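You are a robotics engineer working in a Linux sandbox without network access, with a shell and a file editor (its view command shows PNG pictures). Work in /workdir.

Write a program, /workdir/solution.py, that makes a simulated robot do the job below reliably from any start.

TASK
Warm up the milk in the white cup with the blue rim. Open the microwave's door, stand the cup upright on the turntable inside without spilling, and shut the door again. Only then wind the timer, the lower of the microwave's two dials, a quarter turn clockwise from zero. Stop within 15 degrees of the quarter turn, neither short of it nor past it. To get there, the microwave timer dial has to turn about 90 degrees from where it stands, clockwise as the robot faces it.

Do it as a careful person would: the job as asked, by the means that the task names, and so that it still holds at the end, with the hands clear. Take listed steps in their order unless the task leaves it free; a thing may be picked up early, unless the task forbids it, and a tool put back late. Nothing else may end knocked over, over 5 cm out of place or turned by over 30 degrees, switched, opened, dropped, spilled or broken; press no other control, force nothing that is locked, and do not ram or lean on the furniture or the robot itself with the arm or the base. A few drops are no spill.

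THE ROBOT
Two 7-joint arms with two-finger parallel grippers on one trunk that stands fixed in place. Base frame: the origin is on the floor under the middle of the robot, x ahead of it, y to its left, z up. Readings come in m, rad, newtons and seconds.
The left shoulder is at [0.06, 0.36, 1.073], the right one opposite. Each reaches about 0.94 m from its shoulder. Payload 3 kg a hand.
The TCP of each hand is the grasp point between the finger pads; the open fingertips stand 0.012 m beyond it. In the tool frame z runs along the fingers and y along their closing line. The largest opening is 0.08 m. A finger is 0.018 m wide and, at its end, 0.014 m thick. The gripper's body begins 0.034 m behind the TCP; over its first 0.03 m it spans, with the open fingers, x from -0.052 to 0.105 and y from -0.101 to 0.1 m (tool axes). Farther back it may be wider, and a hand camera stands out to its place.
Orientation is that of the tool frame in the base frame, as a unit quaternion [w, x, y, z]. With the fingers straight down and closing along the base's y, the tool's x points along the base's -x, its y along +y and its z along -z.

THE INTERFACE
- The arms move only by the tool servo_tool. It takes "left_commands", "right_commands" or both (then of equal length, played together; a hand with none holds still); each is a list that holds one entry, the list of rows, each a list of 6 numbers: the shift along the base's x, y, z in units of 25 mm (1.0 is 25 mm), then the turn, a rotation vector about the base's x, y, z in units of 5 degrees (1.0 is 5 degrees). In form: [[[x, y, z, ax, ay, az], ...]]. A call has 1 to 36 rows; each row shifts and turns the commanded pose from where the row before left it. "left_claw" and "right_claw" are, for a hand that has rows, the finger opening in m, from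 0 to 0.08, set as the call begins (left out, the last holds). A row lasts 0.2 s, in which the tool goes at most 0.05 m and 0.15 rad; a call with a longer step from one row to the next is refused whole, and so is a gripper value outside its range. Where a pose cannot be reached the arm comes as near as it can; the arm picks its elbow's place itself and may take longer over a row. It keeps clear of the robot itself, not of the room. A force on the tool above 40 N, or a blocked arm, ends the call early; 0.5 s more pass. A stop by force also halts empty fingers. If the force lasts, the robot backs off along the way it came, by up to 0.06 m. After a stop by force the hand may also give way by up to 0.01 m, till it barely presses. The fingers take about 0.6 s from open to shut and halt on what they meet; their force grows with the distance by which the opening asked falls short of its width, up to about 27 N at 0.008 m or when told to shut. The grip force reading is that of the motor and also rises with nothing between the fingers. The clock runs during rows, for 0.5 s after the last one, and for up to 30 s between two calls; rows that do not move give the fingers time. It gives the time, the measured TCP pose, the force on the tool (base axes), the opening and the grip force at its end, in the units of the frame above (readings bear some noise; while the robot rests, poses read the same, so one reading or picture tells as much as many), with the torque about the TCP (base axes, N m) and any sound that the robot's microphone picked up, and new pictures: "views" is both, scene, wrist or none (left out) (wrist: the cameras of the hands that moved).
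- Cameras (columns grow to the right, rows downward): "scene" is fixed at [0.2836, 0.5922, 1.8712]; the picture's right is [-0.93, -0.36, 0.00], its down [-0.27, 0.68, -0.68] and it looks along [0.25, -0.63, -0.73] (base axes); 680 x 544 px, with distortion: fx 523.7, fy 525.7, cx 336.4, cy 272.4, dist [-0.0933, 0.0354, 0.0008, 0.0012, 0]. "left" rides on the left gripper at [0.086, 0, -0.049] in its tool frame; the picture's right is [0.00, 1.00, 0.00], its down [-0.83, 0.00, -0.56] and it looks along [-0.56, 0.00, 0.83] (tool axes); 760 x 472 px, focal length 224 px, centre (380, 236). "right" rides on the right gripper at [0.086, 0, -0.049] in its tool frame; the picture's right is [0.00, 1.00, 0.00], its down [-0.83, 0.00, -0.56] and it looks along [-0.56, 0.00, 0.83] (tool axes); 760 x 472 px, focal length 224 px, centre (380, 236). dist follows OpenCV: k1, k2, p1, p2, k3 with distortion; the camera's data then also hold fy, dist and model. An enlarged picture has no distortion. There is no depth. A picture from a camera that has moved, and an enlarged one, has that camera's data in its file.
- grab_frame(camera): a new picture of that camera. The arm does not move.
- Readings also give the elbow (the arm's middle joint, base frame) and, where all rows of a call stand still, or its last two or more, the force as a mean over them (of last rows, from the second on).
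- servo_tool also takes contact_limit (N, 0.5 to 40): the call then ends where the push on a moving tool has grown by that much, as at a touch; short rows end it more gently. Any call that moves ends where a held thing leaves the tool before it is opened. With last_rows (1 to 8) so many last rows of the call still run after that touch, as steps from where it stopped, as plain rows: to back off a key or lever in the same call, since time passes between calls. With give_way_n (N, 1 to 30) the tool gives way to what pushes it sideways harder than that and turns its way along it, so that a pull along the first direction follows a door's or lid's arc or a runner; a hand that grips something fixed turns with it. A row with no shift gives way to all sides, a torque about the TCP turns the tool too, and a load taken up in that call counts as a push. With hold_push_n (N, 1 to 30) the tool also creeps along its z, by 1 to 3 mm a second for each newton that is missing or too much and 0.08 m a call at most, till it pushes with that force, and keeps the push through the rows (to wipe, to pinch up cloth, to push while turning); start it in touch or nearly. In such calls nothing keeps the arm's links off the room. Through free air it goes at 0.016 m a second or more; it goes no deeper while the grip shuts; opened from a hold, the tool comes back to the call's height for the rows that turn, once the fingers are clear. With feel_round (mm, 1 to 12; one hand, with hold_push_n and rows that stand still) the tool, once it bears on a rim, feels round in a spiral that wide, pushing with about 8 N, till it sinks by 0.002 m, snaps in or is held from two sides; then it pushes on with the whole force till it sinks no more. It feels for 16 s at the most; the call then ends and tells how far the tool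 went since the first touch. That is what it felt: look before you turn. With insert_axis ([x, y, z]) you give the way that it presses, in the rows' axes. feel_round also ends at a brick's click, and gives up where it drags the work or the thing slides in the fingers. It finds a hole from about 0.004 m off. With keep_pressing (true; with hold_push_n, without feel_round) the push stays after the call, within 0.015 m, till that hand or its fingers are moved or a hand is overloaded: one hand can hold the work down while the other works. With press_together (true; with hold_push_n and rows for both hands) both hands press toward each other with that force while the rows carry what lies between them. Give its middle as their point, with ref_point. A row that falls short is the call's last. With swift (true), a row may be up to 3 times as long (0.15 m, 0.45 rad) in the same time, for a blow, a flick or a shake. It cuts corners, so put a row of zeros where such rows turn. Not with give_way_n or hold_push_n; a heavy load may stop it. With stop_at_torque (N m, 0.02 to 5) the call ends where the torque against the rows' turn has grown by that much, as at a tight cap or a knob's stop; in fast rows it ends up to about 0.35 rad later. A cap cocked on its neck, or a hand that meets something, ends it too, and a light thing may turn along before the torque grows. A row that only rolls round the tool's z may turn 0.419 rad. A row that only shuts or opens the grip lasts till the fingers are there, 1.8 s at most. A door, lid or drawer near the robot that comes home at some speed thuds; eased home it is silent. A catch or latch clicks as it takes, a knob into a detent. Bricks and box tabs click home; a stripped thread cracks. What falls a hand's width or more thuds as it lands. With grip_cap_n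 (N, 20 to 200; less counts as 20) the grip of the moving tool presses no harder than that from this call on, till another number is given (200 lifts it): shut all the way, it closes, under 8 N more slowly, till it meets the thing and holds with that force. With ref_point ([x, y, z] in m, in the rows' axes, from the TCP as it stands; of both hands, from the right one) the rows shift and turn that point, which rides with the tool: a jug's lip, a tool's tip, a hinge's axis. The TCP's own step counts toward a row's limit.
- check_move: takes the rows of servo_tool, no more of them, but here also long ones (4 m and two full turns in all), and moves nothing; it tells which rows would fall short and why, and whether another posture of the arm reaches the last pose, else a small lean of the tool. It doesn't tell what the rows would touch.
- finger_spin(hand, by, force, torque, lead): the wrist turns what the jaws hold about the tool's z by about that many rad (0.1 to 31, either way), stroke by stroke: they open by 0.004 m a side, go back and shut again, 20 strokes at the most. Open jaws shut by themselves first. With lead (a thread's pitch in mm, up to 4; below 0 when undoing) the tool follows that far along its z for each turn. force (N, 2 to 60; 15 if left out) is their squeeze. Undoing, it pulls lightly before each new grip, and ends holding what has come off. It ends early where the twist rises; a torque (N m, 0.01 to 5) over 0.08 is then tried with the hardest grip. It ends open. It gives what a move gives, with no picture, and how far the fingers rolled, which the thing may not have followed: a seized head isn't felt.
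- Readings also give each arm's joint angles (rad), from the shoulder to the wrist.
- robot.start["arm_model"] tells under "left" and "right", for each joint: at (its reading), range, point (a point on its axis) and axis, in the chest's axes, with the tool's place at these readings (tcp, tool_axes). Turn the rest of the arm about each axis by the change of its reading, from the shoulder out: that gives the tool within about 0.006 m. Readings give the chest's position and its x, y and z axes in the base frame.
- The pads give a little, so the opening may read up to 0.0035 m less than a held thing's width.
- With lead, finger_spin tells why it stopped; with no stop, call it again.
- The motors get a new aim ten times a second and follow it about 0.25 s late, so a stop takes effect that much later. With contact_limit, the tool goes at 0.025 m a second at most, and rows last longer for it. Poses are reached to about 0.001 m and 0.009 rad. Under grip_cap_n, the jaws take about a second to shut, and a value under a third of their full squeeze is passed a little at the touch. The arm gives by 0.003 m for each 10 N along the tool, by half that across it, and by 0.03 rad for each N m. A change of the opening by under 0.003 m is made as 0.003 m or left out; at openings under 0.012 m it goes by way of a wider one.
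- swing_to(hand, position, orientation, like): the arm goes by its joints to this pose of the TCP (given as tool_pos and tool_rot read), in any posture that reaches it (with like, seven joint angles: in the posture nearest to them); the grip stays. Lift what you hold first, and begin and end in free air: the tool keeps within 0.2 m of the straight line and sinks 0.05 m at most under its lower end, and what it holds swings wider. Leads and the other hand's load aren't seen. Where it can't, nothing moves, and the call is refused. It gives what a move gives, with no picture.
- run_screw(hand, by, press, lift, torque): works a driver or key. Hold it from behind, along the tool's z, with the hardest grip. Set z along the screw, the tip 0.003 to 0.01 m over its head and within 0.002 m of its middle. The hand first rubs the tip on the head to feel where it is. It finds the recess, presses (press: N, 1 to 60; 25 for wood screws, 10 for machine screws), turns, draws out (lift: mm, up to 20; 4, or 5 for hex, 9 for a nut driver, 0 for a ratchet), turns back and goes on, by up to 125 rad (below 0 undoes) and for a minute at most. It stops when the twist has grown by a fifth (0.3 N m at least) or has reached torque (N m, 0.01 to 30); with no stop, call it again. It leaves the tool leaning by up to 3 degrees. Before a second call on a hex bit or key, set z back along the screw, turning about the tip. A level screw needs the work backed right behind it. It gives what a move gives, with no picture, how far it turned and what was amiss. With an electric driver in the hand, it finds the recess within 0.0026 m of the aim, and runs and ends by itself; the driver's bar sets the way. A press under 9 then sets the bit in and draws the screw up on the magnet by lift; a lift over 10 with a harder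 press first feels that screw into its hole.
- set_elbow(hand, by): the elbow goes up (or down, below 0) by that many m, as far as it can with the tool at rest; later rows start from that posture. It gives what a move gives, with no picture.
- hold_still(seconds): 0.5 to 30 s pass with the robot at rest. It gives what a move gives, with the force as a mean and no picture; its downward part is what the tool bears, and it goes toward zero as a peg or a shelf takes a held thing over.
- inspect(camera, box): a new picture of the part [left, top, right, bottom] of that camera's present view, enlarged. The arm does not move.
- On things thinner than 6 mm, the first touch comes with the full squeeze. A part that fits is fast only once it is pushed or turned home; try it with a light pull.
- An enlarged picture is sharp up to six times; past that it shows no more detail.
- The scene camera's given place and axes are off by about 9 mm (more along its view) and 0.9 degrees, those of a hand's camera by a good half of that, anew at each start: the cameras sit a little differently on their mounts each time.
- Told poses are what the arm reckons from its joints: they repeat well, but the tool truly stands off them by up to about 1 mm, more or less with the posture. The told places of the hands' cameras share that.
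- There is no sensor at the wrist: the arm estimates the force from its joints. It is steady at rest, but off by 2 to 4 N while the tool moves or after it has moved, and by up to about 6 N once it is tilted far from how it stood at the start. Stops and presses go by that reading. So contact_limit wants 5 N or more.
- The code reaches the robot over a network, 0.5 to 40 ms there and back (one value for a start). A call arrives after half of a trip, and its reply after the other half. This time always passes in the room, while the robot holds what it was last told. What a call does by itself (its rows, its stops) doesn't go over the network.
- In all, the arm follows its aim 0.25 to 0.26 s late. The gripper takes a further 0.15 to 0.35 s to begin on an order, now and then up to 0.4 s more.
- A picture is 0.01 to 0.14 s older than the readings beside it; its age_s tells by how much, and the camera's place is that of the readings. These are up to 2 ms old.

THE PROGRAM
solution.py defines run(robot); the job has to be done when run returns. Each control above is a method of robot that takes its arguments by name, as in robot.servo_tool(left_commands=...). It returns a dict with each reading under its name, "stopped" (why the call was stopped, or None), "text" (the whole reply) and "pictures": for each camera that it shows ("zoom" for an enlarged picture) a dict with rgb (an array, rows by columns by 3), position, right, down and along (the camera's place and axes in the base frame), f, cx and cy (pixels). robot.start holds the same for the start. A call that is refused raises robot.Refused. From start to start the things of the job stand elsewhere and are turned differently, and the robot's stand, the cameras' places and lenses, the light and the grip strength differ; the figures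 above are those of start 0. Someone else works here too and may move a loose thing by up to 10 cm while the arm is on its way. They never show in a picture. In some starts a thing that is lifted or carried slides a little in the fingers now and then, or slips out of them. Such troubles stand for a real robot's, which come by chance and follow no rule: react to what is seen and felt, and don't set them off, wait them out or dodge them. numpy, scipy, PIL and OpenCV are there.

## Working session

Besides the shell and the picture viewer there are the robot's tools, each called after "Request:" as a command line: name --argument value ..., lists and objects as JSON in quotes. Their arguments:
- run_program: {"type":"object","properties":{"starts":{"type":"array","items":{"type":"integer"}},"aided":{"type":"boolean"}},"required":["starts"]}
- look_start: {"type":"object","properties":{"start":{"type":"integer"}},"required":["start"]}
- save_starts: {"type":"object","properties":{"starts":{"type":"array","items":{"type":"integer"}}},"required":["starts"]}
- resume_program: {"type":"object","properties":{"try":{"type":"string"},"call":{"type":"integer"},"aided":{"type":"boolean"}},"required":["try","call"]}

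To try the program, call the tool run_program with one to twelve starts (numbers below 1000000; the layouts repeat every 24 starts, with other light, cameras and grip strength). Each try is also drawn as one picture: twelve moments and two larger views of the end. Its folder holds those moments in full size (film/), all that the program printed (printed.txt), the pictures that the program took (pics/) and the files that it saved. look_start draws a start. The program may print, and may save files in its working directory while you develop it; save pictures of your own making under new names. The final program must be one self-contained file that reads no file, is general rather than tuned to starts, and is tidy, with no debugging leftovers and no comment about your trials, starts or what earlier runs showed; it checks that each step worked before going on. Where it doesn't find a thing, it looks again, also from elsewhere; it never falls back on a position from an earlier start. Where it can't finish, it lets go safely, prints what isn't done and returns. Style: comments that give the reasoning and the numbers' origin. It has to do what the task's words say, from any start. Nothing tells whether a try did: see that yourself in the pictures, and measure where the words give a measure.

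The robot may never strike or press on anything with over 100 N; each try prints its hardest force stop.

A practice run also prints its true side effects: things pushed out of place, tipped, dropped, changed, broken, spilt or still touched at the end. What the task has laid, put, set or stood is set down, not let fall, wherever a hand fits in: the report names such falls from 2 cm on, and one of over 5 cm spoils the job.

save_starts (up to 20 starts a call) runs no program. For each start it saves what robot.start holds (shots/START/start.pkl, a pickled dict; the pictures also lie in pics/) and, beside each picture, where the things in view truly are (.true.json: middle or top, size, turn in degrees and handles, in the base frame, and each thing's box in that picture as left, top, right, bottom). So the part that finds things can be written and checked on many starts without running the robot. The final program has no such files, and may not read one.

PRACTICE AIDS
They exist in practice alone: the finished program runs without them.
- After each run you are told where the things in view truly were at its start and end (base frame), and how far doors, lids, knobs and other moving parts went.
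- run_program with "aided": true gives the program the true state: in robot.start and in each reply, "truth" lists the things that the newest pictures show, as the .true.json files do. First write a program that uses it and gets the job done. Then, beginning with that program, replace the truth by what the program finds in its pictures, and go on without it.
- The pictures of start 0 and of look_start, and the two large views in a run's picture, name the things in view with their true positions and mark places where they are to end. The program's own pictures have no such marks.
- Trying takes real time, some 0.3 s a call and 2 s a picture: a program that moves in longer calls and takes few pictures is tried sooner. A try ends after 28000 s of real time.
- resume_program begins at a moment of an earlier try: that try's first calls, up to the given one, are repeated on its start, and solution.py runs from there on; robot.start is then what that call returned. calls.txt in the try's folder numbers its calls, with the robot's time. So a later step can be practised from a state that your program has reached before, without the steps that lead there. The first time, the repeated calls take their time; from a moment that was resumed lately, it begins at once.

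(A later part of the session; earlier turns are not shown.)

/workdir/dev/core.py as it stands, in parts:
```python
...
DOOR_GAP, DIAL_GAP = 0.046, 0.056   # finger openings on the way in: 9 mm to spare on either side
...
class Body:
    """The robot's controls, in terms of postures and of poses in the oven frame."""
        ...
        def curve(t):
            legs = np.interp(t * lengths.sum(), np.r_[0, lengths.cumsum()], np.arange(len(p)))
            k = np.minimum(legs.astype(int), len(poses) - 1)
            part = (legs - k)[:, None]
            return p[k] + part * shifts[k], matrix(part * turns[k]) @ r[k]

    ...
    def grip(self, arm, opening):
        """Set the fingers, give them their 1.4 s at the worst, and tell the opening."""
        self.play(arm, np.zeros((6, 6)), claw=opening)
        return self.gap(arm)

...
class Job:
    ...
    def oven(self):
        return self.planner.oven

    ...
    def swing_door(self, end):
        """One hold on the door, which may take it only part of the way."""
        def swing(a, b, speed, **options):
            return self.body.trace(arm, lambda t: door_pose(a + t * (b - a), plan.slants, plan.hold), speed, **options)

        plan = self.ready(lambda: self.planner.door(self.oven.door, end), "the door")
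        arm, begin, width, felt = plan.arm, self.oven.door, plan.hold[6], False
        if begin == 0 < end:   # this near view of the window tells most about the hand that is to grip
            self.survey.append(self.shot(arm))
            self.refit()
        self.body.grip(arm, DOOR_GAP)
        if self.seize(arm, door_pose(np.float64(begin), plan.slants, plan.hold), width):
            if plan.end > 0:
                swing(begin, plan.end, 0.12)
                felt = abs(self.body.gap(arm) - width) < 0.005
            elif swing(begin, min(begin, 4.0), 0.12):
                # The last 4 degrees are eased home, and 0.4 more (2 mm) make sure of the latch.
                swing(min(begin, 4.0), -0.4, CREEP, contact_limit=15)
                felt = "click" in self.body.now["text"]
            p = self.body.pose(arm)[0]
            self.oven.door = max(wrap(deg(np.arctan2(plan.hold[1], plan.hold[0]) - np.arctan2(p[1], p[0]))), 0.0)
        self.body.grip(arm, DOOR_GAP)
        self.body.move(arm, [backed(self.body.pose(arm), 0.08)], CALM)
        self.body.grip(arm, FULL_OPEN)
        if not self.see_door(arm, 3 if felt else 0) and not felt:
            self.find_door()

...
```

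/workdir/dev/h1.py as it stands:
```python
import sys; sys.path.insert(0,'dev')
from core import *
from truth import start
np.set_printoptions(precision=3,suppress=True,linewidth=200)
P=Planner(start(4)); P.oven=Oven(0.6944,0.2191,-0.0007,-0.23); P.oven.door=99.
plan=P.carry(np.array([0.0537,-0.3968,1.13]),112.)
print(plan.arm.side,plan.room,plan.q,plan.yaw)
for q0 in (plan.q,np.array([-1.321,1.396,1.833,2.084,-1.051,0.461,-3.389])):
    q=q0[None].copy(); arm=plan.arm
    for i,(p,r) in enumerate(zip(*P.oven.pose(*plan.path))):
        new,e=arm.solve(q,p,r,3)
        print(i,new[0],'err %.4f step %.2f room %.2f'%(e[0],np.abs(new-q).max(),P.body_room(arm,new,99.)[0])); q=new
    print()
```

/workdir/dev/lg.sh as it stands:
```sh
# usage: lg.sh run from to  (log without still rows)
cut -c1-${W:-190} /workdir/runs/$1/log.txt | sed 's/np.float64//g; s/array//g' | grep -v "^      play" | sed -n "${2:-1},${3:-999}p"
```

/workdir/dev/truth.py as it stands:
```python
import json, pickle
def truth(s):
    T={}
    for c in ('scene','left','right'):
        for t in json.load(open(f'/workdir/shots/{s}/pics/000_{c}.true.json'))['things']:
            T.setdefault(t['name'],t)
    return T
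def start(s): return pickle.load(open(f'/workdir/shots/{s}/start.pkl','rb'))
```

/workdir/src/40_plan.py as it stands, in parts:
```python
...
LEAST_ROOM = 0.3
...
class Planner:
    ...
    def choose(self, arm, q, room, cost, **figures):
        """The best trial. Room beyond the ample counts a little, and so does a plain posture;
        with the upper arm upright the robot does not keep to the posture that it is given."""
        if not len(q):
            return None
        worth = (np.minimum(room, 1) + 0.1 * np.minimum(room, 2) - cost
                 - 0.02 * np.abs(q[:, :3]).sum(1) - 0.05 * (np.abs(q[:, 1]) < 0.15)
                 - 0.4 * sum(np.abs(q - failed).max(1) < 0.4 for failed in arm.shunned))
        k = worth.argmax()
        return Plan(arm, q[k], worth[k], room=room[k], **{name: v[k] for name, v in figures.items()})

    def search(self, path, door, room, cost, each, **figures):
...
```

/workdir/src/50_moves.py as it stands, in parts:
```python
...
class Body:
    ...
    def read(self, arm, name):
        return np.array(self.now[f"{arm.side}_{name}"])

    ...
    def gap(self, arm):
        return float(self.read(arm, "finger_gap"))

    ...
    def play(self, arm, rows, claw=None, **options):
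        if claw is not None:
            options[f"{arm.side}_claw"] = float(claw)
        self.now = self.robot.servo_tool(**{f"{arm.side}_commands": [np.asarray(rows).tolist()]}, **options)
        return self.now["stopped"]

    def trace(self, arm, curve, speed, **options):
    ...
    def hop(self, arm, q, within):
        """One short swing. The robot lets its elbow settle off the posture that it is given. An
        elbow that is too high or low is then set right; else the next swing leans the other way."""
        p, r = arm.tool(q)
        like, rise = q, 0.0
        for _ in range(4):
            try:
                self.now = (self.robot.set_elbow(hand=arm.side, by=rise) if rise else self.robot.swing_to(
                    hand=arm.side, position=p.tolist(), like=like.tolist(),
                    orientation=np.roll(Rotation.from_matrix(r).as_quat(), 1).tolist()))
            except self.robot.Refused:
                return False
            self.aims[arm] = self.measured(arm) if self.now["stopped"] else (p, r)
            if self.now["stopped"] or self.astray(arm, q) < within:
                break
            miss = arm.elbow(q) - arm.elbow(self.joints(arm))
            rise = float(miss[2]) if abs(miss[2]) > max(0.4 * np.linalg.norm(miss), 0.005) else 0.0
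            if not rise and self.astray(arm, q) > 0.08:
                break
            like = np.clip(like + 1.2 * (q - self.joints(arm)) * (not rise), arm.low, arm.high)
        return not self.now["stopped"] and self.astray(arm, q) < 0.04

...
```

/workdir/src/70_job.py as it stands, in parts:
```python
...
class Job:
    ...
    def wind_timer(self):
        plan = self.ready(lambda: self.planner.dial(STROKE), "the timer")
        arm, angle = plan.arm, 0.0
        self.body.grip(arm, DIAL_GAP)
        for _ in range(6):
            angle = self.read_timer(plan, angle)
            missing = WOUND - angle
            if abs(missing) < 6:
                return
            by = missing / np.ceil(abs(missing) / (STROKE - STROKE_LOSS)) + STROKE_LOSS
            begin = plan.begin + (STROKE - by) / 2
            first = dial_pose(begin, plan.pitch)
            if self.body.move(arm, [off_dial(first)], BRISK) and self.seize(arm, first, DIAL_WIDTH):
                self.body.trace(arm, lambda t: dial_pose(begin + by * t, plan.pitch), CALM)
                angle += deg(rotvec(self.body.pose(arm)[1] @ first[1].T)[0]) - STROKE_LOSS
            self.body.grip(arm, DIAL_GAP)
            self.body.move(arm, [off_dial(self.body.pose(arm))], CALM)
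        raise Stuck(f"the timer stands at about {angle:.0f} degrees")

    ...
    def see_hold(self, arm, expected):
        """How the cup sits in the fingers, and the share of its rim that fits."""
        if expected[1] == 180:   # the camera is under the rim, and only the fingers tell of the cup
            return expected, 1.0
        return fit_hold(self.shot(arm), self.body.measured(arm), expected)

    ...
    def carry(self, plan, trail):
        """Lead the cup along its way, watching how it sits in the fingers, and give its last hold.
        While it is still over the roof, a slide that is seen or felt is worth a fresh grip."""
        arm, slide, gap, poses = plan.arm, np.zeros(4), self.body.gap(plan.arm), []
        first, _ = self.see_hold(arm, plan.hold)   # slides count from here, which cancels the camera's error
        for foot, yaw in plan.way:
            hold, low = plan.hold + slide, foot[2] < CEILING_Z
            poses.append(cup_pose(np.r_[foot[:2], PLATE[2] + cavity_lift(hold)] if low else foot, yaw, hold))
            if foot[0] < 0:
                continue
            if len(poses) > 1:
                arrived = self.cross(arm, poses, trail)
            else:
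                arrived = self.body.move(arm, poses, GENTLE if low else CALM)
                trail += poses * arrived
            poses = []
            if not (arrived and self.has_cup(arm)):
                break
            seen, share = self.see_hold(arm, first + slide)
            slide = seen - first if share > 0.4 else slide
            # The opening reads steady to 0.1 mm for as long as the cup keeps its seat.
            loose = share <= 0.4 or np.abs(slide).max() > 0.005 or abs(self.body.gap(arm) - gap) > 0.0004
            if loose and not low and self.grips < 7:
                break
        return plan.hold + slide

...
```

```bash
cd /workdir && sh dev/lg.sh 018_start82 | sed -n '/^found/,/plan door/p' | grep -v "reach\|view" | cut -c1-150 | head -90
```

```text
found (([ 0.1737, -0.2904,  1.13  ]), (148.0)) true (([ 0.1731, -0.2919,  1.1277]), 147, 0)
plan carry NONE
plan stage right room 1.00 hold=[20.     0.     0.062  0.004] yaw=0.0 end=-30.0 cpu 0.3
   cup seen [ 0.172 -0.288  1.13 ] share 1.00 err [-1.1  3.9] elev 54 dist 0.18 n 441 true head 147 tilt 0 # 15
   cup seen [ 0.172  -0.2879  1.13  ] share 1.00 err [-1.1  4. ] elev 48 dist 0.13 n 441 true head 147 tilt 0 # 16
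   cup seen [ 0.1723 -0.2877  1.13  ] share 1.00 err [-0.8  4.3] elev 59 dist 0.11 n 441 true head 147 tilt 0 # 17
   cup seen [ 0.1723 -0.2866  1.13  ] share 0.30 err [-0.8  5.3] elev 84 dist 0.09 n 441 true head 147 tilt 0 # 18
take True
   hold [63.1  4.3] share 0.42 true [65.6  4.9] tilt 2 foot [ 0.1745 -0.2908  1.1267] # 19
   hold [63.   4.4] share 0.40 true [65.7  4.6] tilt 2 foot [ 0.1745 -0.2908  1.1287] # 20
move_cup False t 119.9
   cup seen [ 0.1741 -0.2879  1.13  ] share 0.90 err [-0.4  2. ] elev 32 dist 0.32 n 18696 true head 143 tilt 0 # 21
   cup seen [ 0.1737 -0.2876  1.13  ] share 1.00 err [-0.7  2.3] elev 32 dist 0.32 n 441 true head 143 tilt 0 # 22
   cup seen [ 0.1757 -0.287   1.13  ] share 0.95 err [1.2 2.8] elev 39 dist 0.29 n 18696 true head 143 tilt 0 # 23
   cup seen [ 0.1755 -0.2877  1.13  ] share 1.00 err [1.1 2.1] elev 39 dist 0.29 n 441 true head 143 tilt 0 # 24
found (([ 0.1746, -0.2877,  1.13  ]), (142.0)) true (([ 0.1745, -0.2898,  1.1277]), 143, 0)
plan carry NONE
plan stage right room 1.00 hold=[20.     0.     0.062  0.004] yaw=0.0 end=-50.0 cpu 0.4
   cup seen [ 0.1735 -0.2861  1.13  ] share 1.00 err [-0.9  3.8] elev 54 dist 0.18 n 441 true head 143 tilt 0 # 25
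   cup seen [ 0.1736 -0.2856  1.13  ] share 1.00 err [-0.8  4.2] elev 47 dist 0.13 n 441 true head 143 tilt 0 # 26
   cup seen [ 0.1739 -0.2851  1.13  ] share 1.00 err [-0.6  4.7] elev 59 dist 0.11 n 441 true head 143 tilt 0 # 27
   cup seen [ 0.1745 -0.2841  1.13  ] share 0.38 err [0.  5.7] elev 84 dist 0.09 n 441 true head 143 tilt 0 # 28
take True
   hold [63.5  3.6] share 0.38 true [64.6  4. ] tilt 0 foot [ 0.1746 -0.2886  1.1277] # 29
   hold [67.6  4. ] share 0.28 true [64.6  3.5] tilt 0 foot [ 0.1746 -0.2886  1.1297] # 30
move_cup False t 150.1
   cup seen [ 0.1744 -0.2863  1.13  ] share 0.95 err [-0.3  2.4] elev 32 dist 0.32 n 18696 true head 144 tilt 0 # 31
   cup seen [ 0.1739 -0.2859  1.13  ] share 1.00 err [-0.8  2.7] elev 32 dist 0.32 n 441 true head 144 tilt 0 # 32
   cup seen [ 0.176  -0.2867  1.13  ] share 0.93 err [1.3 1.9] elev 39 dist 0.29 n 18696 true head 144 tilt 0 # 33
   cup seen [ 0.1756 -0.286   1.13  ] share 1.00 err [1.  2.6] elev 39 dist 0.29 n 441 true head 144 tilt 0 # 34
found (([ 0.1747, -0.2859,  1.13  ]), (144.0)) true (([ 0.1746, -0.2886,  1.1277]), 144, 0)
plan carry NONE
plan stage right room 0.94 hold=[20.     0.     0.062  0.004] yaw=0.0 end=-50.0 cpu 0.4
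   cup seen [ 0.1737 -0.2843  1.13  ] share 1.00 err [-1.   4.3] elev 54 dist 0.18 n 441 true head 144 tilt 0 # 35
   cup seen [ 0.1737 -0.2838  1.13  ] share 1.00 err [-0.9  4.8] elev 48 dist 0.13 n 441 true head 144 tilt 0 # 36
   cup seen [ 0.174  -0.2837  1.13  ] share 1.00 err [-0.6  4.9] elev 59 dist 0.11 n 441 true head 144 tilt 0 # 37
   cup seen [ 0.1745 -0.2826  1.13  ] share 0.33 err [-0.1  6. ] elev 83 dist 0.09 n 441 true head 144 tilt 0 # 38
take True
   hold [67.5  3.6] share 0.30 true [63.9  3.9] tilt 1 foot [ 0.1746 -0.2876  1.1277] # 39
   hold [69.9  4. ] share 0.30 true [64.5  3.8] tilt 1 foot [ 0.1746 -0.2876  1.1297] # 40
move_cup False t 182.4
   cup seen [ 0.1739 -0.2852  1.13  ] share 1.00 err [-0.7  2.4] elev 32 dist 0.32 n 18696 true head 144 tilt 0 # 41
   cup seen [ 0.1733 -0.2849  1.13  ] share 1.00 err [-1.4  2.7] elev 32 dist 0.32 n 441 true head 144 tilt 0 # 42
   cup seen [ 0.1758 -0.2847  1.13  ] share 0.95 err [1.2 2.9] elev 39 dist 0.29 n 18696 true head 144 tilt 0 # 43
   cup seen [ 0.1755 -0.285   1.13  ] share 1.00 err [0.9 2.6] elev 39 dist 0.29 n 441 true head 144 tilt 0 # 44
found (([ 0.1744, -0.2849,  1.13  ]), (144.0)) true (([ 0.1746, -0.2876,  1.1277]), 144, 0)
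plan carry NONE
plan stage right room 0.94 hold=[20.     0.     0.062  0.004] yaw=0.0 end=-50.0 cpu 0.4
   cup seen [ 0.1737 -0.2832  1.13  ] share 1.00 err [-1.   4.5] elev 54 dist 0.18 n 441 true head 144 tilt 0 # 45
   cup seen [ 0.1737 -0.2827  1.13  ] share 1.00 err [-0.9  4.9] elev 47 dist 0.13 n 441 true head 144 tilt 0 # 46
   cup seen [ 0.174  -0.2825  1.13  ] share 1.00 err [-0.6  5.1] elev 59 dist 0.11 n 441 true head 144 tilt 0 # 47
   cup seen [ 0.1745 -0.2815  1.13  ] share 0.35 err [-0.1  6.1] elev 83 dist 0.09 n 441 true head 144 tilt 0 # 48
take True
   hold [63.7  3.4] share 0.40 true [64.6  4.2] tilt 1 foot [ 0.1746 -0.2856  1.1277] # 49
   hold [63.   3.5] share 0.45 true [65.1  3.6] tilt 1 foot [ 0.1746 -0.2856  1.1287] # 50
   hold [63.7  3.3] share 0.75 true [65.3  3.2] tilt 1 foot [ 0.0846 -0.2858  1.1317] # 51
   hold [63.7  3.6] share 0.75 true [65.4  3.6] tilt 1 foot [ 0.0837 -0.2213  1.1367] # 52
move_cup False t 224.7
   cup seen [ 0.0846 -0.2175  1.13  ] share 1.00 err [-0.1  3.9] elev 44 dist 0.25 n 18696 true head 94 tilt 0 # 53
   cup seen [ 0.0847 -0.2177  1.13  ] share 1.00 err [0.  3.6] elev 44 dist 0.25 n 441 true head 94 tilt 0 # 54
   cup seen [ 0.0864 -0.2179  1.13  ] share 1.00 err [1.7 3.4] elev 38 dist 0.23 n 18696 true head 94 tilt 0 # 55
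   cup seen [ 0.0865 -0.2183  1.13  ] share 1.00 err [1.8 3. ] elev 38 dist 0.24 n 441 true head 94 tilt 0 # 56
found (([ 0.0856, -0.218 ,  1.13  ]), (94.0)) true (([ 0.0847, -0.2213,  1.1277]), 94, 0)
plan carry right room 0.97 hold=[18.     0.     0.046  0.006] yaw=37.5 spot=[ 0.18  -0.181  0.912] spot_yaw=-10.0 gate_yaw=-30.0 cpu 0.8
      set_elbow {'hand': 'right', 'by': -0.01255845098199404}
      set_elbow {'hand': 'right', 'by': -0.015444947311466617}
   cup seen [ 0.0825 -0.2175  1.13  ] share 1.00 err [-2.2  3.8] elev 53 dist 0.18 n 441 true head 94 tilt 0 # 57
   cup seen [ 0.0821 -0.2174  1.13  ] share 1.00 err [-2.6  3.9] elev 41 dist 0.12 n 441 true head 94 tilt 0 # 58
   cup seen [ 0.0819 -0.2171  1.13  ] share 1.00 err [-2.8  4.2] elev 52 dist 0.10 n 441 true head 94 tilt 0 # 59
   cup seen [ 0.0816 -0.2168  1.13  ] share 0.72 err [-3.1  4.5] elev 80 dist 0.08 n 441 true head 94 tilt 0 # 60
take True
   hold [46.8  4.6] share 0.72 true [48.2  3.7] tilt 0 foot [ 0.0837 -0.2203  1.1277] # 61
   hold [47.   4.6] share 0.72 true [48.6  3.1] tilt 0 foot [ 0.0837 -0.2203  1.1337] # 62
   hold [46.7  4.4] share 0.72 true [48.2  2.7] tilt 0 foot [ 0.0827 -0.2203  1.1337] # 63
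   hold [46.9  4.4] share 0.72 true [48.3  2.6] tilt 0 foot [ 0.0813 -0.2196  1.1377] # 64
   hold [46.2  4. ] share 0.62 true [48.2  2.7] tilt 0 foot [ 0.0561 -0.1905  0.9217] # 65
   hold [45.7  3.3] share 0.55 true [48.5  3.3] tilt 0 foot [ 0.1284 -0.1728  0.9207] # 66
   hold [44.7  2.4] share 0.57 true [48.8  2.4] tilt 0 foot [ 0.1774 -0.1807  0.9197] # 67
   cup seen [ 0.1798 -0.1764  0.912 ] share 0.90 err [1.4 5.3] elev 53 dist 0.11 n 7200 true head 46 tilt 0 # 68
   cup seen [ 0.1801 -0.1759  0.912 ] share 0.88 err [1.7 5.8] elev 53 dist 0.11 n 441 true head 46 tilt 0 # 69
move_cup True t 288.7
plan door left room 1.12 hold=[ -0.037  -0.317   1.074   0.     68.    180.      0.012] slants=[0. 0.] end=0.0 cpu 0.4
```

```bash
cd /workdir && python dev/h1.py | sed -n 47,54p; grep refit runs/018_start82/log.txt | sed 's/np.float64//g; s/array//g' | cut -c1-200; for r in runs/018_*; do echo $r $(grep refit $r/log.txt | tail -1 | sed 's/np.float64//g; s/array//g' | sed 's/.*\] \[/[/' | cut -c1-200); done
```

```text
7 [-1.064  1.341  1.636  1.916 -1.156  0.302 -3.328] err 0.0000 step 0.00 room 1.60
8 [-1.064  1.341  1.636  1.916 -1.156  0.302 -3.328] err 0.0000 step 0.00 room 1.60
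9 [-1.024  1.168  1.531  1.894 -1.268  0.154 -3.069] err 0.0000 step 0.26 room 2.30
10 [-0.942  0.926  1.361  1.838 -1.419 -0.012 -2.695] err 0.0001 step 0.37 room 2.33
11 [-0.805  0.74   1.183  1.694 -1.865 -0.083 -2.03 ] err 0.0026 step 0.67 room 2.46
12 [-0.831  0.827  1.328  1.71  -2.07   0.133 -1.869] err 0.0000 step 0.22 room 2.48
13 [-0.805  0.833  1.37   1.721 -2.148  0.284 -1.758] err 0.0000 step 0.15 room 2.54
14 [-0.76   0.818  1.381  1.725 -2.176  0.421 -1.675] err 0.0000 step 0.14 room 2.59
refit [1. 1.] [0.6924 0.1187 0.    ] -0.13 (([-0.3,  0.7,  0. , -0.5,  0.7,  0. ,  0. ,  0.3,  0. ]), (-0.13))
refit [1. 1. 1.] [0.6974 0.1195 0.0001] -0.0 (([5.4, 1.5, 0.1, 5.4, 1.5, 0.1, 5.4, 1.4, 0.1]), (-0.0))
refit [1.   1.   1.   0.99] [0.6955 0.1198 0.0021] 0.05 (([3.8, 1.8, 2.1, 3.8, 1.8, 2.1, 3.6, 2. , 2.1]), (0.05))
refit [1.   1.   1.   0.99 1.  ] [0.6952 0.1194 0.0019] -0.14 (([2.4, 1.5, 1.9, 2.2, 1.4, 1.9, 2.8, 0.9, 1.9]), (-0.14))
refit [1.   1.   1.   0.99 1.   0.88] [0.6945 0.1189 0.002 ] -0.18 (([1.5, 1.1, 2. , 1.2, 0.9, 2. , 1.9, 0.4, 2. ]), (-0.18))
refit [1.   1.   1.   0.99 1.   0.88] [0.6945 0.1189 0.002 ] -0.18 (([1.5, 1.1, 2. , 1.2, 0.9, 2. , 1.9, 0.4, 2. ]), (-0.18))
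refit [1.   0.99 1.   0.99 1.   0.88 1.  ] [0.6948 0.1195 0.0023] -0.09 (([2.3, 1.6, 2.3, 2.1, 1.5, 2.3, 2.5, 1.2, 2.3]), (-0.09))
runs/018_start75 [ 0.7931 -0.0827 -0.0011] -0.03 (([ 1. , -0.7, -1.1, 0.9, -0.7, -1.1, 1. , -0.8, -1.1]), (-0.03))
runs/018_start76 [ 0.6944 0.2191 -0.0007] -0.23 (([ 1.1, 1.3, -0.7, 0.7, 1.1, -0.7, 1.6, 0.4, -0.7]), (-0.23))
runs/018_start77 [0.6919 0.3177 0.0004] 0.04 (([ 0.1, -0.3, 0.4, 0.2, -0.3, 0.4, 0. , -0.2, 0.4]), (0.04))
runs/018_start78 [ 0.7926 -0.0808 -0.0003] 0.07 (([ 1. , 1.1, -0.3, 1.2, 1.2, -0.3, 0.9, 1.4, -0.3]), (0.07))
runs/018_start79 [ 0.7426 0.368 -0.0004] -0.08 (([ 0.2, 0. , -0.4, 0.1, -0. , -0.4, 0.4, -0.2, -0.4]), (-0.08))
runs/018_start80 [0.6907 0.3176 0.0003] 0.29 (([ 0.3, -0.6, 0.3, 0.7, -0.4, 0.3, -0.4, 0.5, 0.3]), (0.29))
runs/018_start81 [0.693 0.1185 0.0005] 0.07 (([1.4, 0.4, 0.5, 1.5, 0.5, 0.5, 1.2, 0.7, 0.5]), (0.07))
runs/018_start82 [0.6948 0.1195 0.0023] -0.09 (([2.3, 1.6, 2.3, 2.1, 1.5, 2.3, 2.5, 1.2, 2.3]), (-0.09))
runs/018_start83 [0.7936 0.518 0.0008] -0.3 (([-0. , 0.2, 0.8, -0.5, 0. , 0.8, 0.7, -0.9, 0.8]), (-0.3))
runs/018_start87 [ 0.547 0.361 -0.0006] 45.22 (([ 1.2, -0.1, -0.6, 1.5, 0. , -0.6, 0.7, 0.7, -0.6]), (0.22))
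runs/018_start88 [ 0.6179 0.3614 -0.0008] 44.98 (([ 0.1, 0.4, -0.8, 0.1, 0.4, -0.8, 0.1, 0.3, -0.8]), (-0.02))
runs/018_start97 [ 0.6195 0.2193 -0.0011] 44.89 (([ 0.7, -0.7, -1.1, 0.5, -0.8, -1.1, 0.9, -1.1, -1.1]), (-0.11))
```

```bash
cd /workdir && sed 's/np.float64//g; s/array//g' runs/018_start87/log.txt | sed -n '/^take/,/plan door/p' | grep -v "reach\|view" | cut -c1-200 | head -40
```

```text
take True
   hold [65.6  5.3] share 0.85 true [64.9  6. ] tilt 0 foot [ 0.1803 -0.2033  1.1306] # 20
      play 2 t 122.9 left [ 0.1743 -0.2015  1.1977] F [0.2, -2.1, -2.2] T [-0.22, -0.09, 0.2] gap 0.0642 38.2  
   hold [65.8  5. ] share 0.85 true [65.1  5.9] tilt 1 foot [ 0.1803 -0.2033  1.1326] # 21
      play 9 t 125.4 left [ 0.0811 -0.2013  1.2009] F [-0.9, -2.2, -2.7] T [0.04, -0.05, 0.19] gap 0.0642 37.4  
   hold [66.4  5.4] share 1.00 true [65.3  5.9] tilt 1 foot [ 0.0869 -0.2029  1.1356] # 22
      play 15 t 129.1 left [ 0.0812 -0.1968  1.206 ] F [-1.1, -2.6, -3.1] T [-0.01, -0.26, 0.21] gap 0.0642 38.0  
   hold [65.6  5.3] share 0.90 true [65.4  5.8] tilt 0 foot [ 0.0857 -0.2005  1.1406] # 23
      play 19 t 133.1 left [ 0.0812 -0.1965  1.1954] F [-0.3, -3.1, 0.1] T [-0.13, -0.21, 0.18] gap 0.0642 37.9 STOP stopped in row 16 (left hand): the force on the tool changed by as much as was aske
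      play 6 t 135.2 left [ 0.0812 -0.1964  1.1954] F [-0.5, -3.1, 0.6] T [-0.16, -0.14, 0.18] gap 0.08 0.1  
      play 5 t 136.7 left [ 0.0404 -0.1727  1.1992] F [-0.9, -2.9, -0.3] T [-0.09, -0.09, 0.3] gap 0.08 0.0  
      play 4 t 138.0 left [ 0.0129 -0.1565  1.202 ] F [-0.6, -4.1, 0.0] T [-0.08, -0.03, 0.33] gap 0.08 0.0  
      play 5 t 139.5 left [-0.0001 -0.1486  1.2426] F [0.3, -2.6, -1.6] T [-0.12, -0.32, 0.26] gap 0.08 0.1  
move_cup False t 139.5
   cup seen [ 0.0864 -0.1995  1.13  ] share 0.97 err [0.7 1. ] elev 45 dist 0.25 n 18696 true head 78 tilt 0 # 24
   cup seen [ 0.0865 -0.1993  1.13  ] share 1.00 err [0.8 1.2] elev 45 dist 0.25 n 441 true head 78 tilt 0 # 25
   cup seen [ 0.0849 -0.2002  1.13  ] share 0.93 err [-0.8  0.4] elev 38 dist 0.24 n 18696 true head 78 tilt 0 # 26
   cup seen [ 0.0857 -0.1994  1.13  ] share 1.00 err [0.  1.2] elev 38 dist 0.24 n 441 true head 78 tilt 0 # 27
found (([ 0.0861, -0.1994,  1.13  ]), (78.0)) true (([ 0.0857, -0.2005,  1.1306]), 78, 0)
plan carry left room 0.97 hold=[26.     0.     0.043  0.008] yaw=15.0 spot=[ 0.141 -0.158  0.912] spot_yaw=10.0 gate_yaw=10.0 cpu 0.7
      play 2 t 153.5 left [-0.0127 -0.2258  1.2432] F [-0.1, -2.1, 1.0] T [-0.22, 0.03, 0.04] gap 0.08 0.0  
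   cup seen [ 0.0855 -0.1995  1.13  ] share 1.00 err [-0.2  1. ] elev 54 dist 0.18 n 441 true head 78 tilt 0 # 28
      play 7 t 155.5 left [ 0.0015 -0.222   1.1803] F [0.1, -1.0, 0.9] T [-0.3, -0.07, 0.14] gap 0.08 0.0  
   cup seen [ 0.0852 -0.1995  1.13  ] share 1.00 err [-0.5  1. ] elev 43 dist 0.12 n 441 true head 78 tilt 0 # 29
      play 4 t 156.9 left [ 0.0319 -0.214   1.1777] F [-1.1, -2.5, -0.3] T [0.03, 0.0, 0.12] gap 0.08 0.1  
   cup seen [ 0.0848 -0.1997  1.13  ] share 1.00 err [-0.9  0.9] elev 54 dist 0.10 n 441 true head 78 tilt 0 # 30
      play 6 t 158.7 left [ 0.0784 -0.2018  1.1729] F [-1.8, -1.0, -0.8] T [-0.01, -0.25, -0.12] gap 0.08 0.0  
   cup seen [ 0.0849 -0.1998  1.13  ] share 0.90 err [-0.8  0.8] elev 82 dist 0.08 n 441 true head 78 tilt 0 # 31
      play 6 t 161.0 left [ 0.0784 -0.2018  1.1729] F [-1.7, -1.0, -0.8] T [-0.01, -0.24, -0.08] gap 0.0655 38.0  
take True
   hold [42.9  7.1] share 0.90 true [42.3  7.4] tilt 0 foot [ 0.0857 -0.2005  1.1306] # 32
      play 2 t 162.1 left [ 0.0787 -0.2015  1.1785] F [-0.7, -1.2, -3.3] T [0.07, -0.27, 0.01] gap 0.0655 38.0  
   hold [43.  7.] share 0.85 true [41.9  7.1] tilt 0 foot [ 0.0857 -0.2005  1.1366] # 33
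      play 2 t 163.2 left [ 0.0772 -0.2015  1.1787] F [0.5, -1.0, -2.9] T [-0.09, -0.2, 0.13] gap 0.0655 38.2  
   hold [43.2  7.3] share 0.88 true [42.1  7.7] tilt 0 foot [ 0.085  -0.2012  1.1366] # 34
      play 4 t 164.7 left [ 0.0764 -0.1995  1.1836] F [1.2, -0.9, -3.8] T [-0.01, -0.13, 0.25] gap 0.0655 37.8  
   hold [43.1  7.4] share 0.90 true [43.   7.2] tilt 0 foot [ 0.0837 -0.1995  1.1406] # 35
      play 19 t 166.5 left [-0.0288 -0.1994  1.1832] F [1.1, -0.9, 0.1] T [-0.16, -0.04, 0.15] gap 0.0171 0.1 STOP stopped in row 6 (left hand): the held thing left the tool; the commanded pose is now
   TRACE FAILED
      play 5 t 168.0 left [-0.0763 -0.2083  1.1874] F [0.3, -1.1, -0.9] T [-0.03, -0.01, 0.07] gap 0.0 29.1  
```

```bash
cd /workdir && cp -r src dev/src_v3 && python - <<'E'
import re
def sub(f,a,b):
    s=open(f).read(); assert s.count(a)==1,(f,a,s.count(a)); open(f,'w').write(s.replace(a,b))
sub('src/40_plan.py','''        with the upper arm upright the robot does not keep to the posture that it is given."""
        if not len(q):
            return None
        worth = (np.minimum(room, 1) + 0.1 * np.minimum(room, 2) - cost
                 - 0.02 * np.abs(q[:, :3]).sum(1) - 0.05 * (np.abs(q[:, 1]) < 0.15)
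                 - 0.4 * sum(np.abs(q - failed).max(1) < 0.4 for failed in arm.shunned))
''','''        with the upper arm upright the robot does not keep to the posture that it is given.
        A posture near one that has failed is the last resort."""
        if not len(q):
            return None
        failures = sum(np.abs(q - failed).max(1) < 0.4 for failed in arm.shunned)
        room = np.where(failures, LEAST_ROOM, room)
        worth = (np.minimum(room, 1) + 0.1 * np.minimum(room, 2) - cost - 0.2 * failures
                 - 0.02 * np.abs(q[:, :3]).sum(1) - 0.05 * (np.abs(q[:, 1]) < 0.15))
''')
sub('src/70_job.py','''        for _ in range(4):
            plan = make_plan()''','''        for _ in range(6):
            plan = make_plan()''')
sub('src/70_job.py','''        first, _ = self.see_hold(arm, plan.hold)   # slides count from here, which cancels the camera's error
''','''        # Slides count from the first sight, which cancels the camera's error. In the shelf's shade
        # little of the rim may fit from the outset; only a loss of it tells that the cup hangs askew.
        first, first_share = self.see_hold(arm, plan.hold)
        first = first if first_share > 0.4 else plan.hold
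''')
sub('src/70_job.py','''            loose = share <= 0.4 or np.abs(slide).max() > 0.005 or abs(self.body.gap(arm) - gap) > 0.0004
''','''            loose = (share < 0.5 * first_share or np.abs(slide).max() > 0.005
                     or abs(self.body.gap(arm) - gap) > 0.0004)
''')
sub('src/50_moves.py','''        if claw is not None:
            options[f"{arm.side}_claw"] = float(claw)
        self.now = self.robot.servo_tool(**{f"{arm.side}_commands": [np.asarray(rows).tolist()]}, **options)
        return self.now["stopped"]
''','''        """One call of servo_tool. Gives the reason if it did not run to its end."""
        if claw is not None:
            options[f"{arm.side}_claw"] = float(claw)
        try:
            self.now = self.robot.servo_tool(**{f"{arm.side}_commands": [np.asarray(rows).tolist()]}, **options)
        except self.robot.Refused as why:
            return f"refused: {why}"
        return self.now["stopped"]
''')
E
grep -h "   hold" runs/01[2678]_*/log.txt | awk '{for(i=1;i<=NF;i++) if($i=="share") print $(i+1)}' | sort -n | uniq -c | head -30; cat dev/gr.py; cat dev/mk5.py
```

```text
      1 0.28
      2 0.30
      1 0.38
      3 0.40
      1 0.42
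      1 0.45
      1 0.50
      3 0.53
      4 0.55
      3 0.57
      3 0.60
      5 0.62
      5 0.65
      4 0.68
      8 0.70
     18 0.72
     16 0.75
     17 0.78
     20 0.80
     21 0.82
     24 0.85
     26 0.88
     32 0.90
     34 0.93
     34 0.95
     23 0.97
     81 1.00
import sys,glob,re
for d in sorted(sum((glob.glob('/workdir/runs/'+a) for a in sys.argv[1:]),[])):
    L=open(d+'/log.txt').read().replace('np.float64','').replace('array','').split('\n'); on=False
    for i,x in enumerate(L):
        if x.startswith('plan carry') or x.startswith('plan stage') or x.startswith('plan onward'):
            if 'NONE' not in x: m=re.search(r'hold=\[\s*(\S+)\s+(\S+)\s+(\S+)',x); pl=x.split()[1][:2]+' p'+m.group(1)+m.group(3)[3:]
        if x.startswith('take True'):
            on=True; m=re.search(r't ([\d.]+).*gap (\S+) (\S+)',L[i-1]); t0=float(m.group(1)); out=['%s/%s'%(m.group(2)[3:],m.group(3))]
        elif on and 'play' in x:
            m=re.search(r't ([\d.]+).*gap (\S+) (\S+)',x)
            if float(m.group(2))>.075 or float(m.group(2))<.03: on=False; print(d.split('/')[-1][:3],d.split('start')[-1],pl,' '.join(out),'%.0fs'%(float(m.group(1))-t0),'LOST' if float(m.group(2))<.03 else '')
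            else: out.append(m.group(2)[3:])
        elif on and x.startswith('   hold'):
            m=re.search(r'tilt (\S+)',x)
            if m.group(1) not in ('0','nan'): out[-1]+='(t%s)'%m.group(1)
import sys; sys.path.insert(0,'/workdir/dev')
from truth import *
from layouts import *
import numpy as np, json
s=int(sys.argv[1]); st=start(s); o,_,_=layout(s); print(o)
m=json.loads(json.dumps(st['arm_model'],default=lambda a:np.asarray(a).tolist()))
open('/workdir/solution.py','w').write(open('/workdir/dev/core.py').read()+f"\nMODEL={m!r}\nOV={tuple(float(x) for x in o)!r}\n"+open('/workdir/dev/'+sys.argv[2]).read())
```

```bash
cd /workdir && cat > dev/fault.py <<'E'

# dev only: injected faults
DONE=set()
def once(n):
    if n in FAULTS and n not in DONE:
        DONE.add(n); print('!! FAULT',n); return True
_g=guess_ovens
def guess_ovens(w):
    if once('sight1') or once('sight2'): return []
    return _g(w)
_carry=Job.carry
def carry(s,plan,trail):
    if hasattr(plan,'gate') and once('sill'): plan.way=plan.way[:6]
    return _carry(s,plan,trail)
Job.carry=carry
_cross=Job.cross
def cross(s,arm,poses,trail):
    if once('hinder'):
        mv=s.body.move
        def part(arm,ps,speed,**o):
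            s.body.move=mv
            mv(arm,ps[:1]+[((ps[0][0]*.3+ps[1][0]*.7),ps[1][1])],speed); return False
        s.body.move=part
    return _cross(s,arm,poses,trail)
Job.cross=cross
_sd=Job.see_door
def see_door(s,arm,doubt):
    if once('blind'): return False
    return _sd(s,arm,doubt)
Job.see_door=see_door
_tr=Body.trace
def trace(s,arm,curve,speed,**o):
    import inspect as I
    names=[f.function for f in I.stack(0)][:4]
    if 'swing' in names and (once('lostbar') or (s.planner.oven.door>90 and once('lostbar2'))):
        _tr(s,arm,lambda t:curve(.4*t),speed,**o); s.grip(arm,DOOR_GAP); return False
    if 'wind_timer' in names[:2] and 'move' not in names and once('dialslip'):
        s.grip(arm,DIAL_GAP)
    return _tr(s,arm,curve,speed,**o)
Body.trace=trace
E
cat > dev/build_fault.sh <<'E'
cd /workdir; cat src/*.py > dev/core.py; (cat dev/core.py dev/log_job.py; echo "FAULTS='$*'.split()"; cat dev/fault.py) > solution.py
E
sh dev/build_fault.sh sight1 sight2 sill lostbar blind && python -c "import solution"
```

```text
(no output)
```

Request:
run_program --starts '[0,1,15,16]' --aided true

```text
start 0: the program ran to its end; ended at 365 s after 220 calls; force stops 0; side effects: none; picture: runs/019_start0/film.png
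truly, at the start (base frame, m): microwave door middle [0.706, 0.046, 1.001], turned to 0.0 degrees (shut 0.0, open 100.0); coffee cup middle [0.762, -0.054, 1.16], turned -172.0 degrees; microwave timer dial middle [0.678, -0.184, 0.957], turned to 0.0 degrees (shut 0.0, open 300.0); microwave power dial middle [0.678, -0.184, 1.054], turned to 180.0 degrees (shut 0.0, open 180.0)
truly, at the end (base frame, m): microwave door middle [0.706, 0.046, 1.001], turned to -0.0 degrees (shut 0.0, open 100.0); coffee cup middle [0.925, 0.035, 0.942], turned 90.0 degrees; microwave timer dial middle [0.678, -0.184, 0.957], turned to 88.1 degrees (shut 0.0, open 300.0)
truly, parts that move: microwave door turns from 0 (shut) to 100 (open) degrees: 0 at the start, 0 to 99.4 on the way, -0 at the end; microwave timer dial turns from 0 (shut) to 300 (open) degrees: 0 at the start, 0 to 91.7 on the way, 88.1 at the end; microwave power dial turns from 0 (shut) to 180 (open) degrees: 180 at the start, 180 to 180 on the way, 180 at the end; caraway drawer slides from 0 (shut) to 117 (open) mm: 0 at the start, 0 to 0 on the way, 0 at the end; nutmeg drawer slides from 0 (shut) to 117 (open) mm: 0 at the start, 0 to 0 on the way, 0 at the end; ginger drawer slides from 0 (shut) to 117 (open) mm: 0 at the start, 0 to 0 on the way, 0 at the end; paprika drawer slides from 0 (shut) to 117 (open) mm: 0 at the start, 0 to 0 on the way, 0 at the end; cloves drawer slides from 0 (shut) to 117 (open) mm: 0 at the start, 0 to 0 on the way, 0 at the end
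The milk is in the microwave, the door is shut and the timer is wound.

start 1: the program ran to its end; ended at 422 s after 302 calls; force stops 0; side effects: spare cup tipped; spilled 60 ml or g; spare cup was dropped, not set down; something was spilt; coffee cup was let fall 21 cm into its place; picture: runs/019_start1/film.png
truly, at the start (base frame, m): microwave door middle [0.749, 0.108, 1.001], turned to 0.0 degrees (shut 0.0, open 100.0); coffee cup middle [0.806, 0.176, 1.16], turned -94.0 degrees; microwave timer dial middle [0.892, -0.074, 0.957], turned to 0.0 degrees (shut 0.0, open 300.0)
truly, at the end (base frame, m): microwave door middle [0.487, 0.107, 1.001], turned to 99.3 degrees (shut 0.0, open 100.0); coffee cup middle [0.867, 0.067, 0.938], turned 171.0 degrees; microwave plate top [0.873, 0.218, 0.912], turned -44.0 degrees; microwave timer dial middle [0.892, -0.074, 0.957], turned to 0.0 degrees (shut 0.0, open 300.0); hand brush middle [0.424, 0.721, 0.924], turned -135.0 degrees; lighter trigger middle [0.26, 0.91, 0.91], slid to -0.0 (shut 0.0, open 0.005); stick lighter middle [0.232, 0.882, 0.895], turned -135.0 degrees; poker middle [0.358, 0.806, 0.893], turned -132.0 degrees; kindling stick middle [0.148, 0.982, 0.893], turned -138.0 degrees; kindling stick middle [0.115, 1.012, 0.893], turned -137.0 degrees
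truly, parts that move: microwave door turns from 0 (shut) to 100 (open) degrees: 0 at the start, 0 to 99.3 on the way, 99.3 at the end; microwave timer dial turns from 0 (shut) to 300 (open) degrees: 0 at the start, 0 to 0 on the way, 0 at the end; microwave power dial turns from 0 (shut) to 180 (open) degrees: 180 at the start, 180 to 180 on the way, 180 at the end; caraway drawer slides from 0 (shut) to 117 (open) mm: 0 at the start, 0 to 0 on the way, 0 at the end; microwave turntable turns from 0 (shut) to 90 (open) degrees: 0 at the start, 0 to 0.6 on the way, 0.6 at the end; pepper drawer slides from 0 (shut) to 117 (open) mm: 0 at the start, 0 to 0 on the way, 0 at the end; fennel drawer slides from 0 (shut) to 117 (open) mm: 0 at the start, 0 to 0 on the way, 0 at the end; ginger drawer slides from 0 (shut) to 117 (open) mm: 0 at the start, 0 to 0 on the way, 0 at the end
ILED 0.113 right [ 1.808  0.024 -1.478  2.257  2.122  0.695 -0.176] [-0.0732  0.0026  0.4103  2.2538  2.1236  0.6714 -0.1966] None
      HOP FAILED 0.078 right [-1.251 -0.079  1.566  2.265  2.14   0.74  -0.155] [-0.0732  0.0026  0.4103  2.2538  2.1236  0.6714 -0.1966] None
      HOP FAILED 0.121 right [ 2.004 -0.066 -1.649  2.244  2.119  0.623 -0.243] [-0.0732  0.0026  0.4103  2.2538  2.1236  0.6714 -0.1966] None
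      reach right REACH FAILED t 98.6 [ 2.004 -0.066 -1.649  2.244  2.119  0.623 -0.243] astray 0.121 cpu 0.1
   TRAVEL FAILED
   cup seen [ 0.0411 -0.2268  0.912 ] share 0.10 err [-37.5  70. ] elev 52 dist 0.28 n 441 true head 126 tilt 167 # 86
Stopped: the cup is not seen standing on the microwave or in it. Not done: stand the cup on the turntable, shut the door, wind the timer.
      reach right  t 422.4 [-1.154 -0.351 -0.04   2.002 -0.007  1.698 -0.286] astray 0.005 cpu 0.0

start 15: the program ran to its end; ended at 242 s after 169 calls; force stops 0; side effects: spare cup tipped; spilled 57 ml or g; spare cup was dropped, not set down; something was spilt; picture: runs/019_start15/film.png
truly, at the start (base frame, m): microwave door middle [0.679, 0.249, 1.001], turned to 0.0 degrees (shut 0.0, open 100.0); coffee cup middle [0.803, 0.353, 1.16], turned 149.0 degrees; microwave timer dial middle [0.822, 0.067, 0.957], turned to 0.0 degrees (shut 0.0, open 300.0)
truly, at the end (base frame, m): microwave door middle [0.416, 0.249, 1.001], turned to 99.1 degrees (shut 0.0, open 100.0); coffee cup middle [0.761, 0.129, 0.89], turned 8.0 degrees; microwave plate top [0.802, 0.36, 0.912], turned -45.0 degrees; microwave timer dial middle [0.822, 0.067, 0.957], turned to 0.0 degrees (shut 0.0, open 300.0); hand brush middle [0.353, 0.862, 0.924], turned -135.0 degrees; poker middle [0.287, 0.947, 0.893], turned -132.0 degrees
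truly, parts that move: microwave door turns from 0 (shut) to 100 (open) degrees: 0 at the start, 0 to 99.1 on the way, 99.1 at the end; microwave timer dial turns from 0 (shut) to 300 (open) degrees: 0 at the start, 0 to 0 on the way, 0 at the end; microwave power dial turns from 0 (shut) to 180 (open) degrees: 180 at the start, 180 to 180 on the way, 180 at the end; caraway drawer slides from 0 (shut) to 117 (open) mm: 0 at the start, 0 to 0 on the way, 0 at the end; ginger drawer slides from 0 (shut) to 117 (open) mm: 0 at the start, 0 to 0 on the way, 0 at the end; pepper drawer slides from 0 (shut) to 117 (open) mm: 0 at the start, 0 to 0 on the way, 0 at the end; fennel drawer slides from 0 (shut) to 117 (open) mm: 0 at the start, 0 to 0 on the way, 0 at the end; nutmeg drawer slides from 0 (shut) to 117 (open) mm: 0 at the start, 0 to 0 on the way, 0 at the end
      play 19 t 197.3 left [-0.0641 -0.1619  1.1444] F [2.5, 1.3, -3.7] T [0.25, -0.01, 0.27] gap 0.0398 0.0 STOP stopped in row 9 (left hand): the he
   TRACE FAILED
   cup seen [ 0.105 -0.27   0.912] share 0.00 err [131.1  35.3] elev 32 dist 0.28 n 441 true head -37 tilt 180 # 55
Stopped: the cup is not seen standing on the microwave or in it. Not done: stand the cup on the turntable, shut the door, wind the timer.
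      reach left  t 242.2 [-1.154 -0.353 -0.04   2.004 -0.007  1.698 -0.286] astray 0.005 cpu 0.9

start 16: the program ran to its end; ended at 223 s after 148 calls; force stops 0; side effects: spare cup broken; spilled 60 ml or g; something was spilt; picture: runs/019_start16/film.png
truly, at the start (base frame, m): microwave door middle [0.749, 0.249, 1.001], turned to 0.0 degrees (shut 0.0, open 100.0); coffee cup middle [0.774, 0.392, 1.16], turned 125.0 degrees; microwave timer dial middle [0.892, 0.067, 0.957], turned to 0.0 degrees (shut 0.0, open 300.0); fennel drawer middle [0.808, 0.512, 1.34], slid to 0.0 (shut 0.0, open 0.117); pepper drawer middle [0.808, 0.512, 1.245], slid to 0.0 (shut 0.0, open 0.117); dinner plate middle [0.869, 0.472, 1.428], turned -137.0 degrees; dinner plate middle [0.868, 0.472, 1.437], turned -136.0 degrees; dinner plate middle [0.869, 0.472, 1.446], turned -136.0 degrees; dinner plate middle [0.869, 0.473, 1.455], turned -134.0 degrees; dinner plate middle [0.868, 0.472, 1.464], turned -134.0 degrees
truly, at the end (base frame, m): microwave door middle [0.486, 0.249, 1.001], turned to 99.5 degrees (shut 0.0, open 100.0); coffee cup middle [3.043, -16.029, -60.024], turned 82.0 degrees; microwave plate top [0.873, 0.36, 0.912], turned -49.0 degrees; microwave timer dial middle [0.892, 0.067, 0.957], turned to 0.0 degrees (shut 0.0, open 300.0); hand brush middle [0.424, 0.862, 0.924], turned -135.0 degrees
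truly, parts that move: microwave door turns from 0 (shut) to 100 (open) degrees: 0 at the start, 0 to 99.5 on the way, 99.5 at the end; microwave timer dial turns from 0 (shut) to 300 (open) degrees: 0 at the start, 0 to 0 on the way, 0 at the end; fennel drawer slides from 0 (shut) to 117 (open) mm: 0 at the start, 0 to 0 on the way, 0 at the end; pepper drawer slides from 0 (shut) to 117 (open) mm: 0 at the start, 0 to 0 on the way, 0 at the end; caraway drawer slides from 0 (shut) to 117 (open) mm: 0 at the start, 0 to 0 on the way, 0 at the end; ginger drawer slides from 0 (shut) to 117 (open) mm: 0 at the start, 0 to 0 on the way, 0 at the end; nutmeg drawer slides from 0 (shut) to 117 (open) mm: 0 at the start, 0 to 0 on the way, 0 at the end; microwave power dial turns from 0 (shut) to 180 (open) degrees: 180 at the start, 180 to 180 on the way, 180 at the end
      reach left  t 222.8 [-1.157 -0.351 -0.033  2.004 -0.007  1.695 -0.29 ] astray 0.004 cpu 0.4
```

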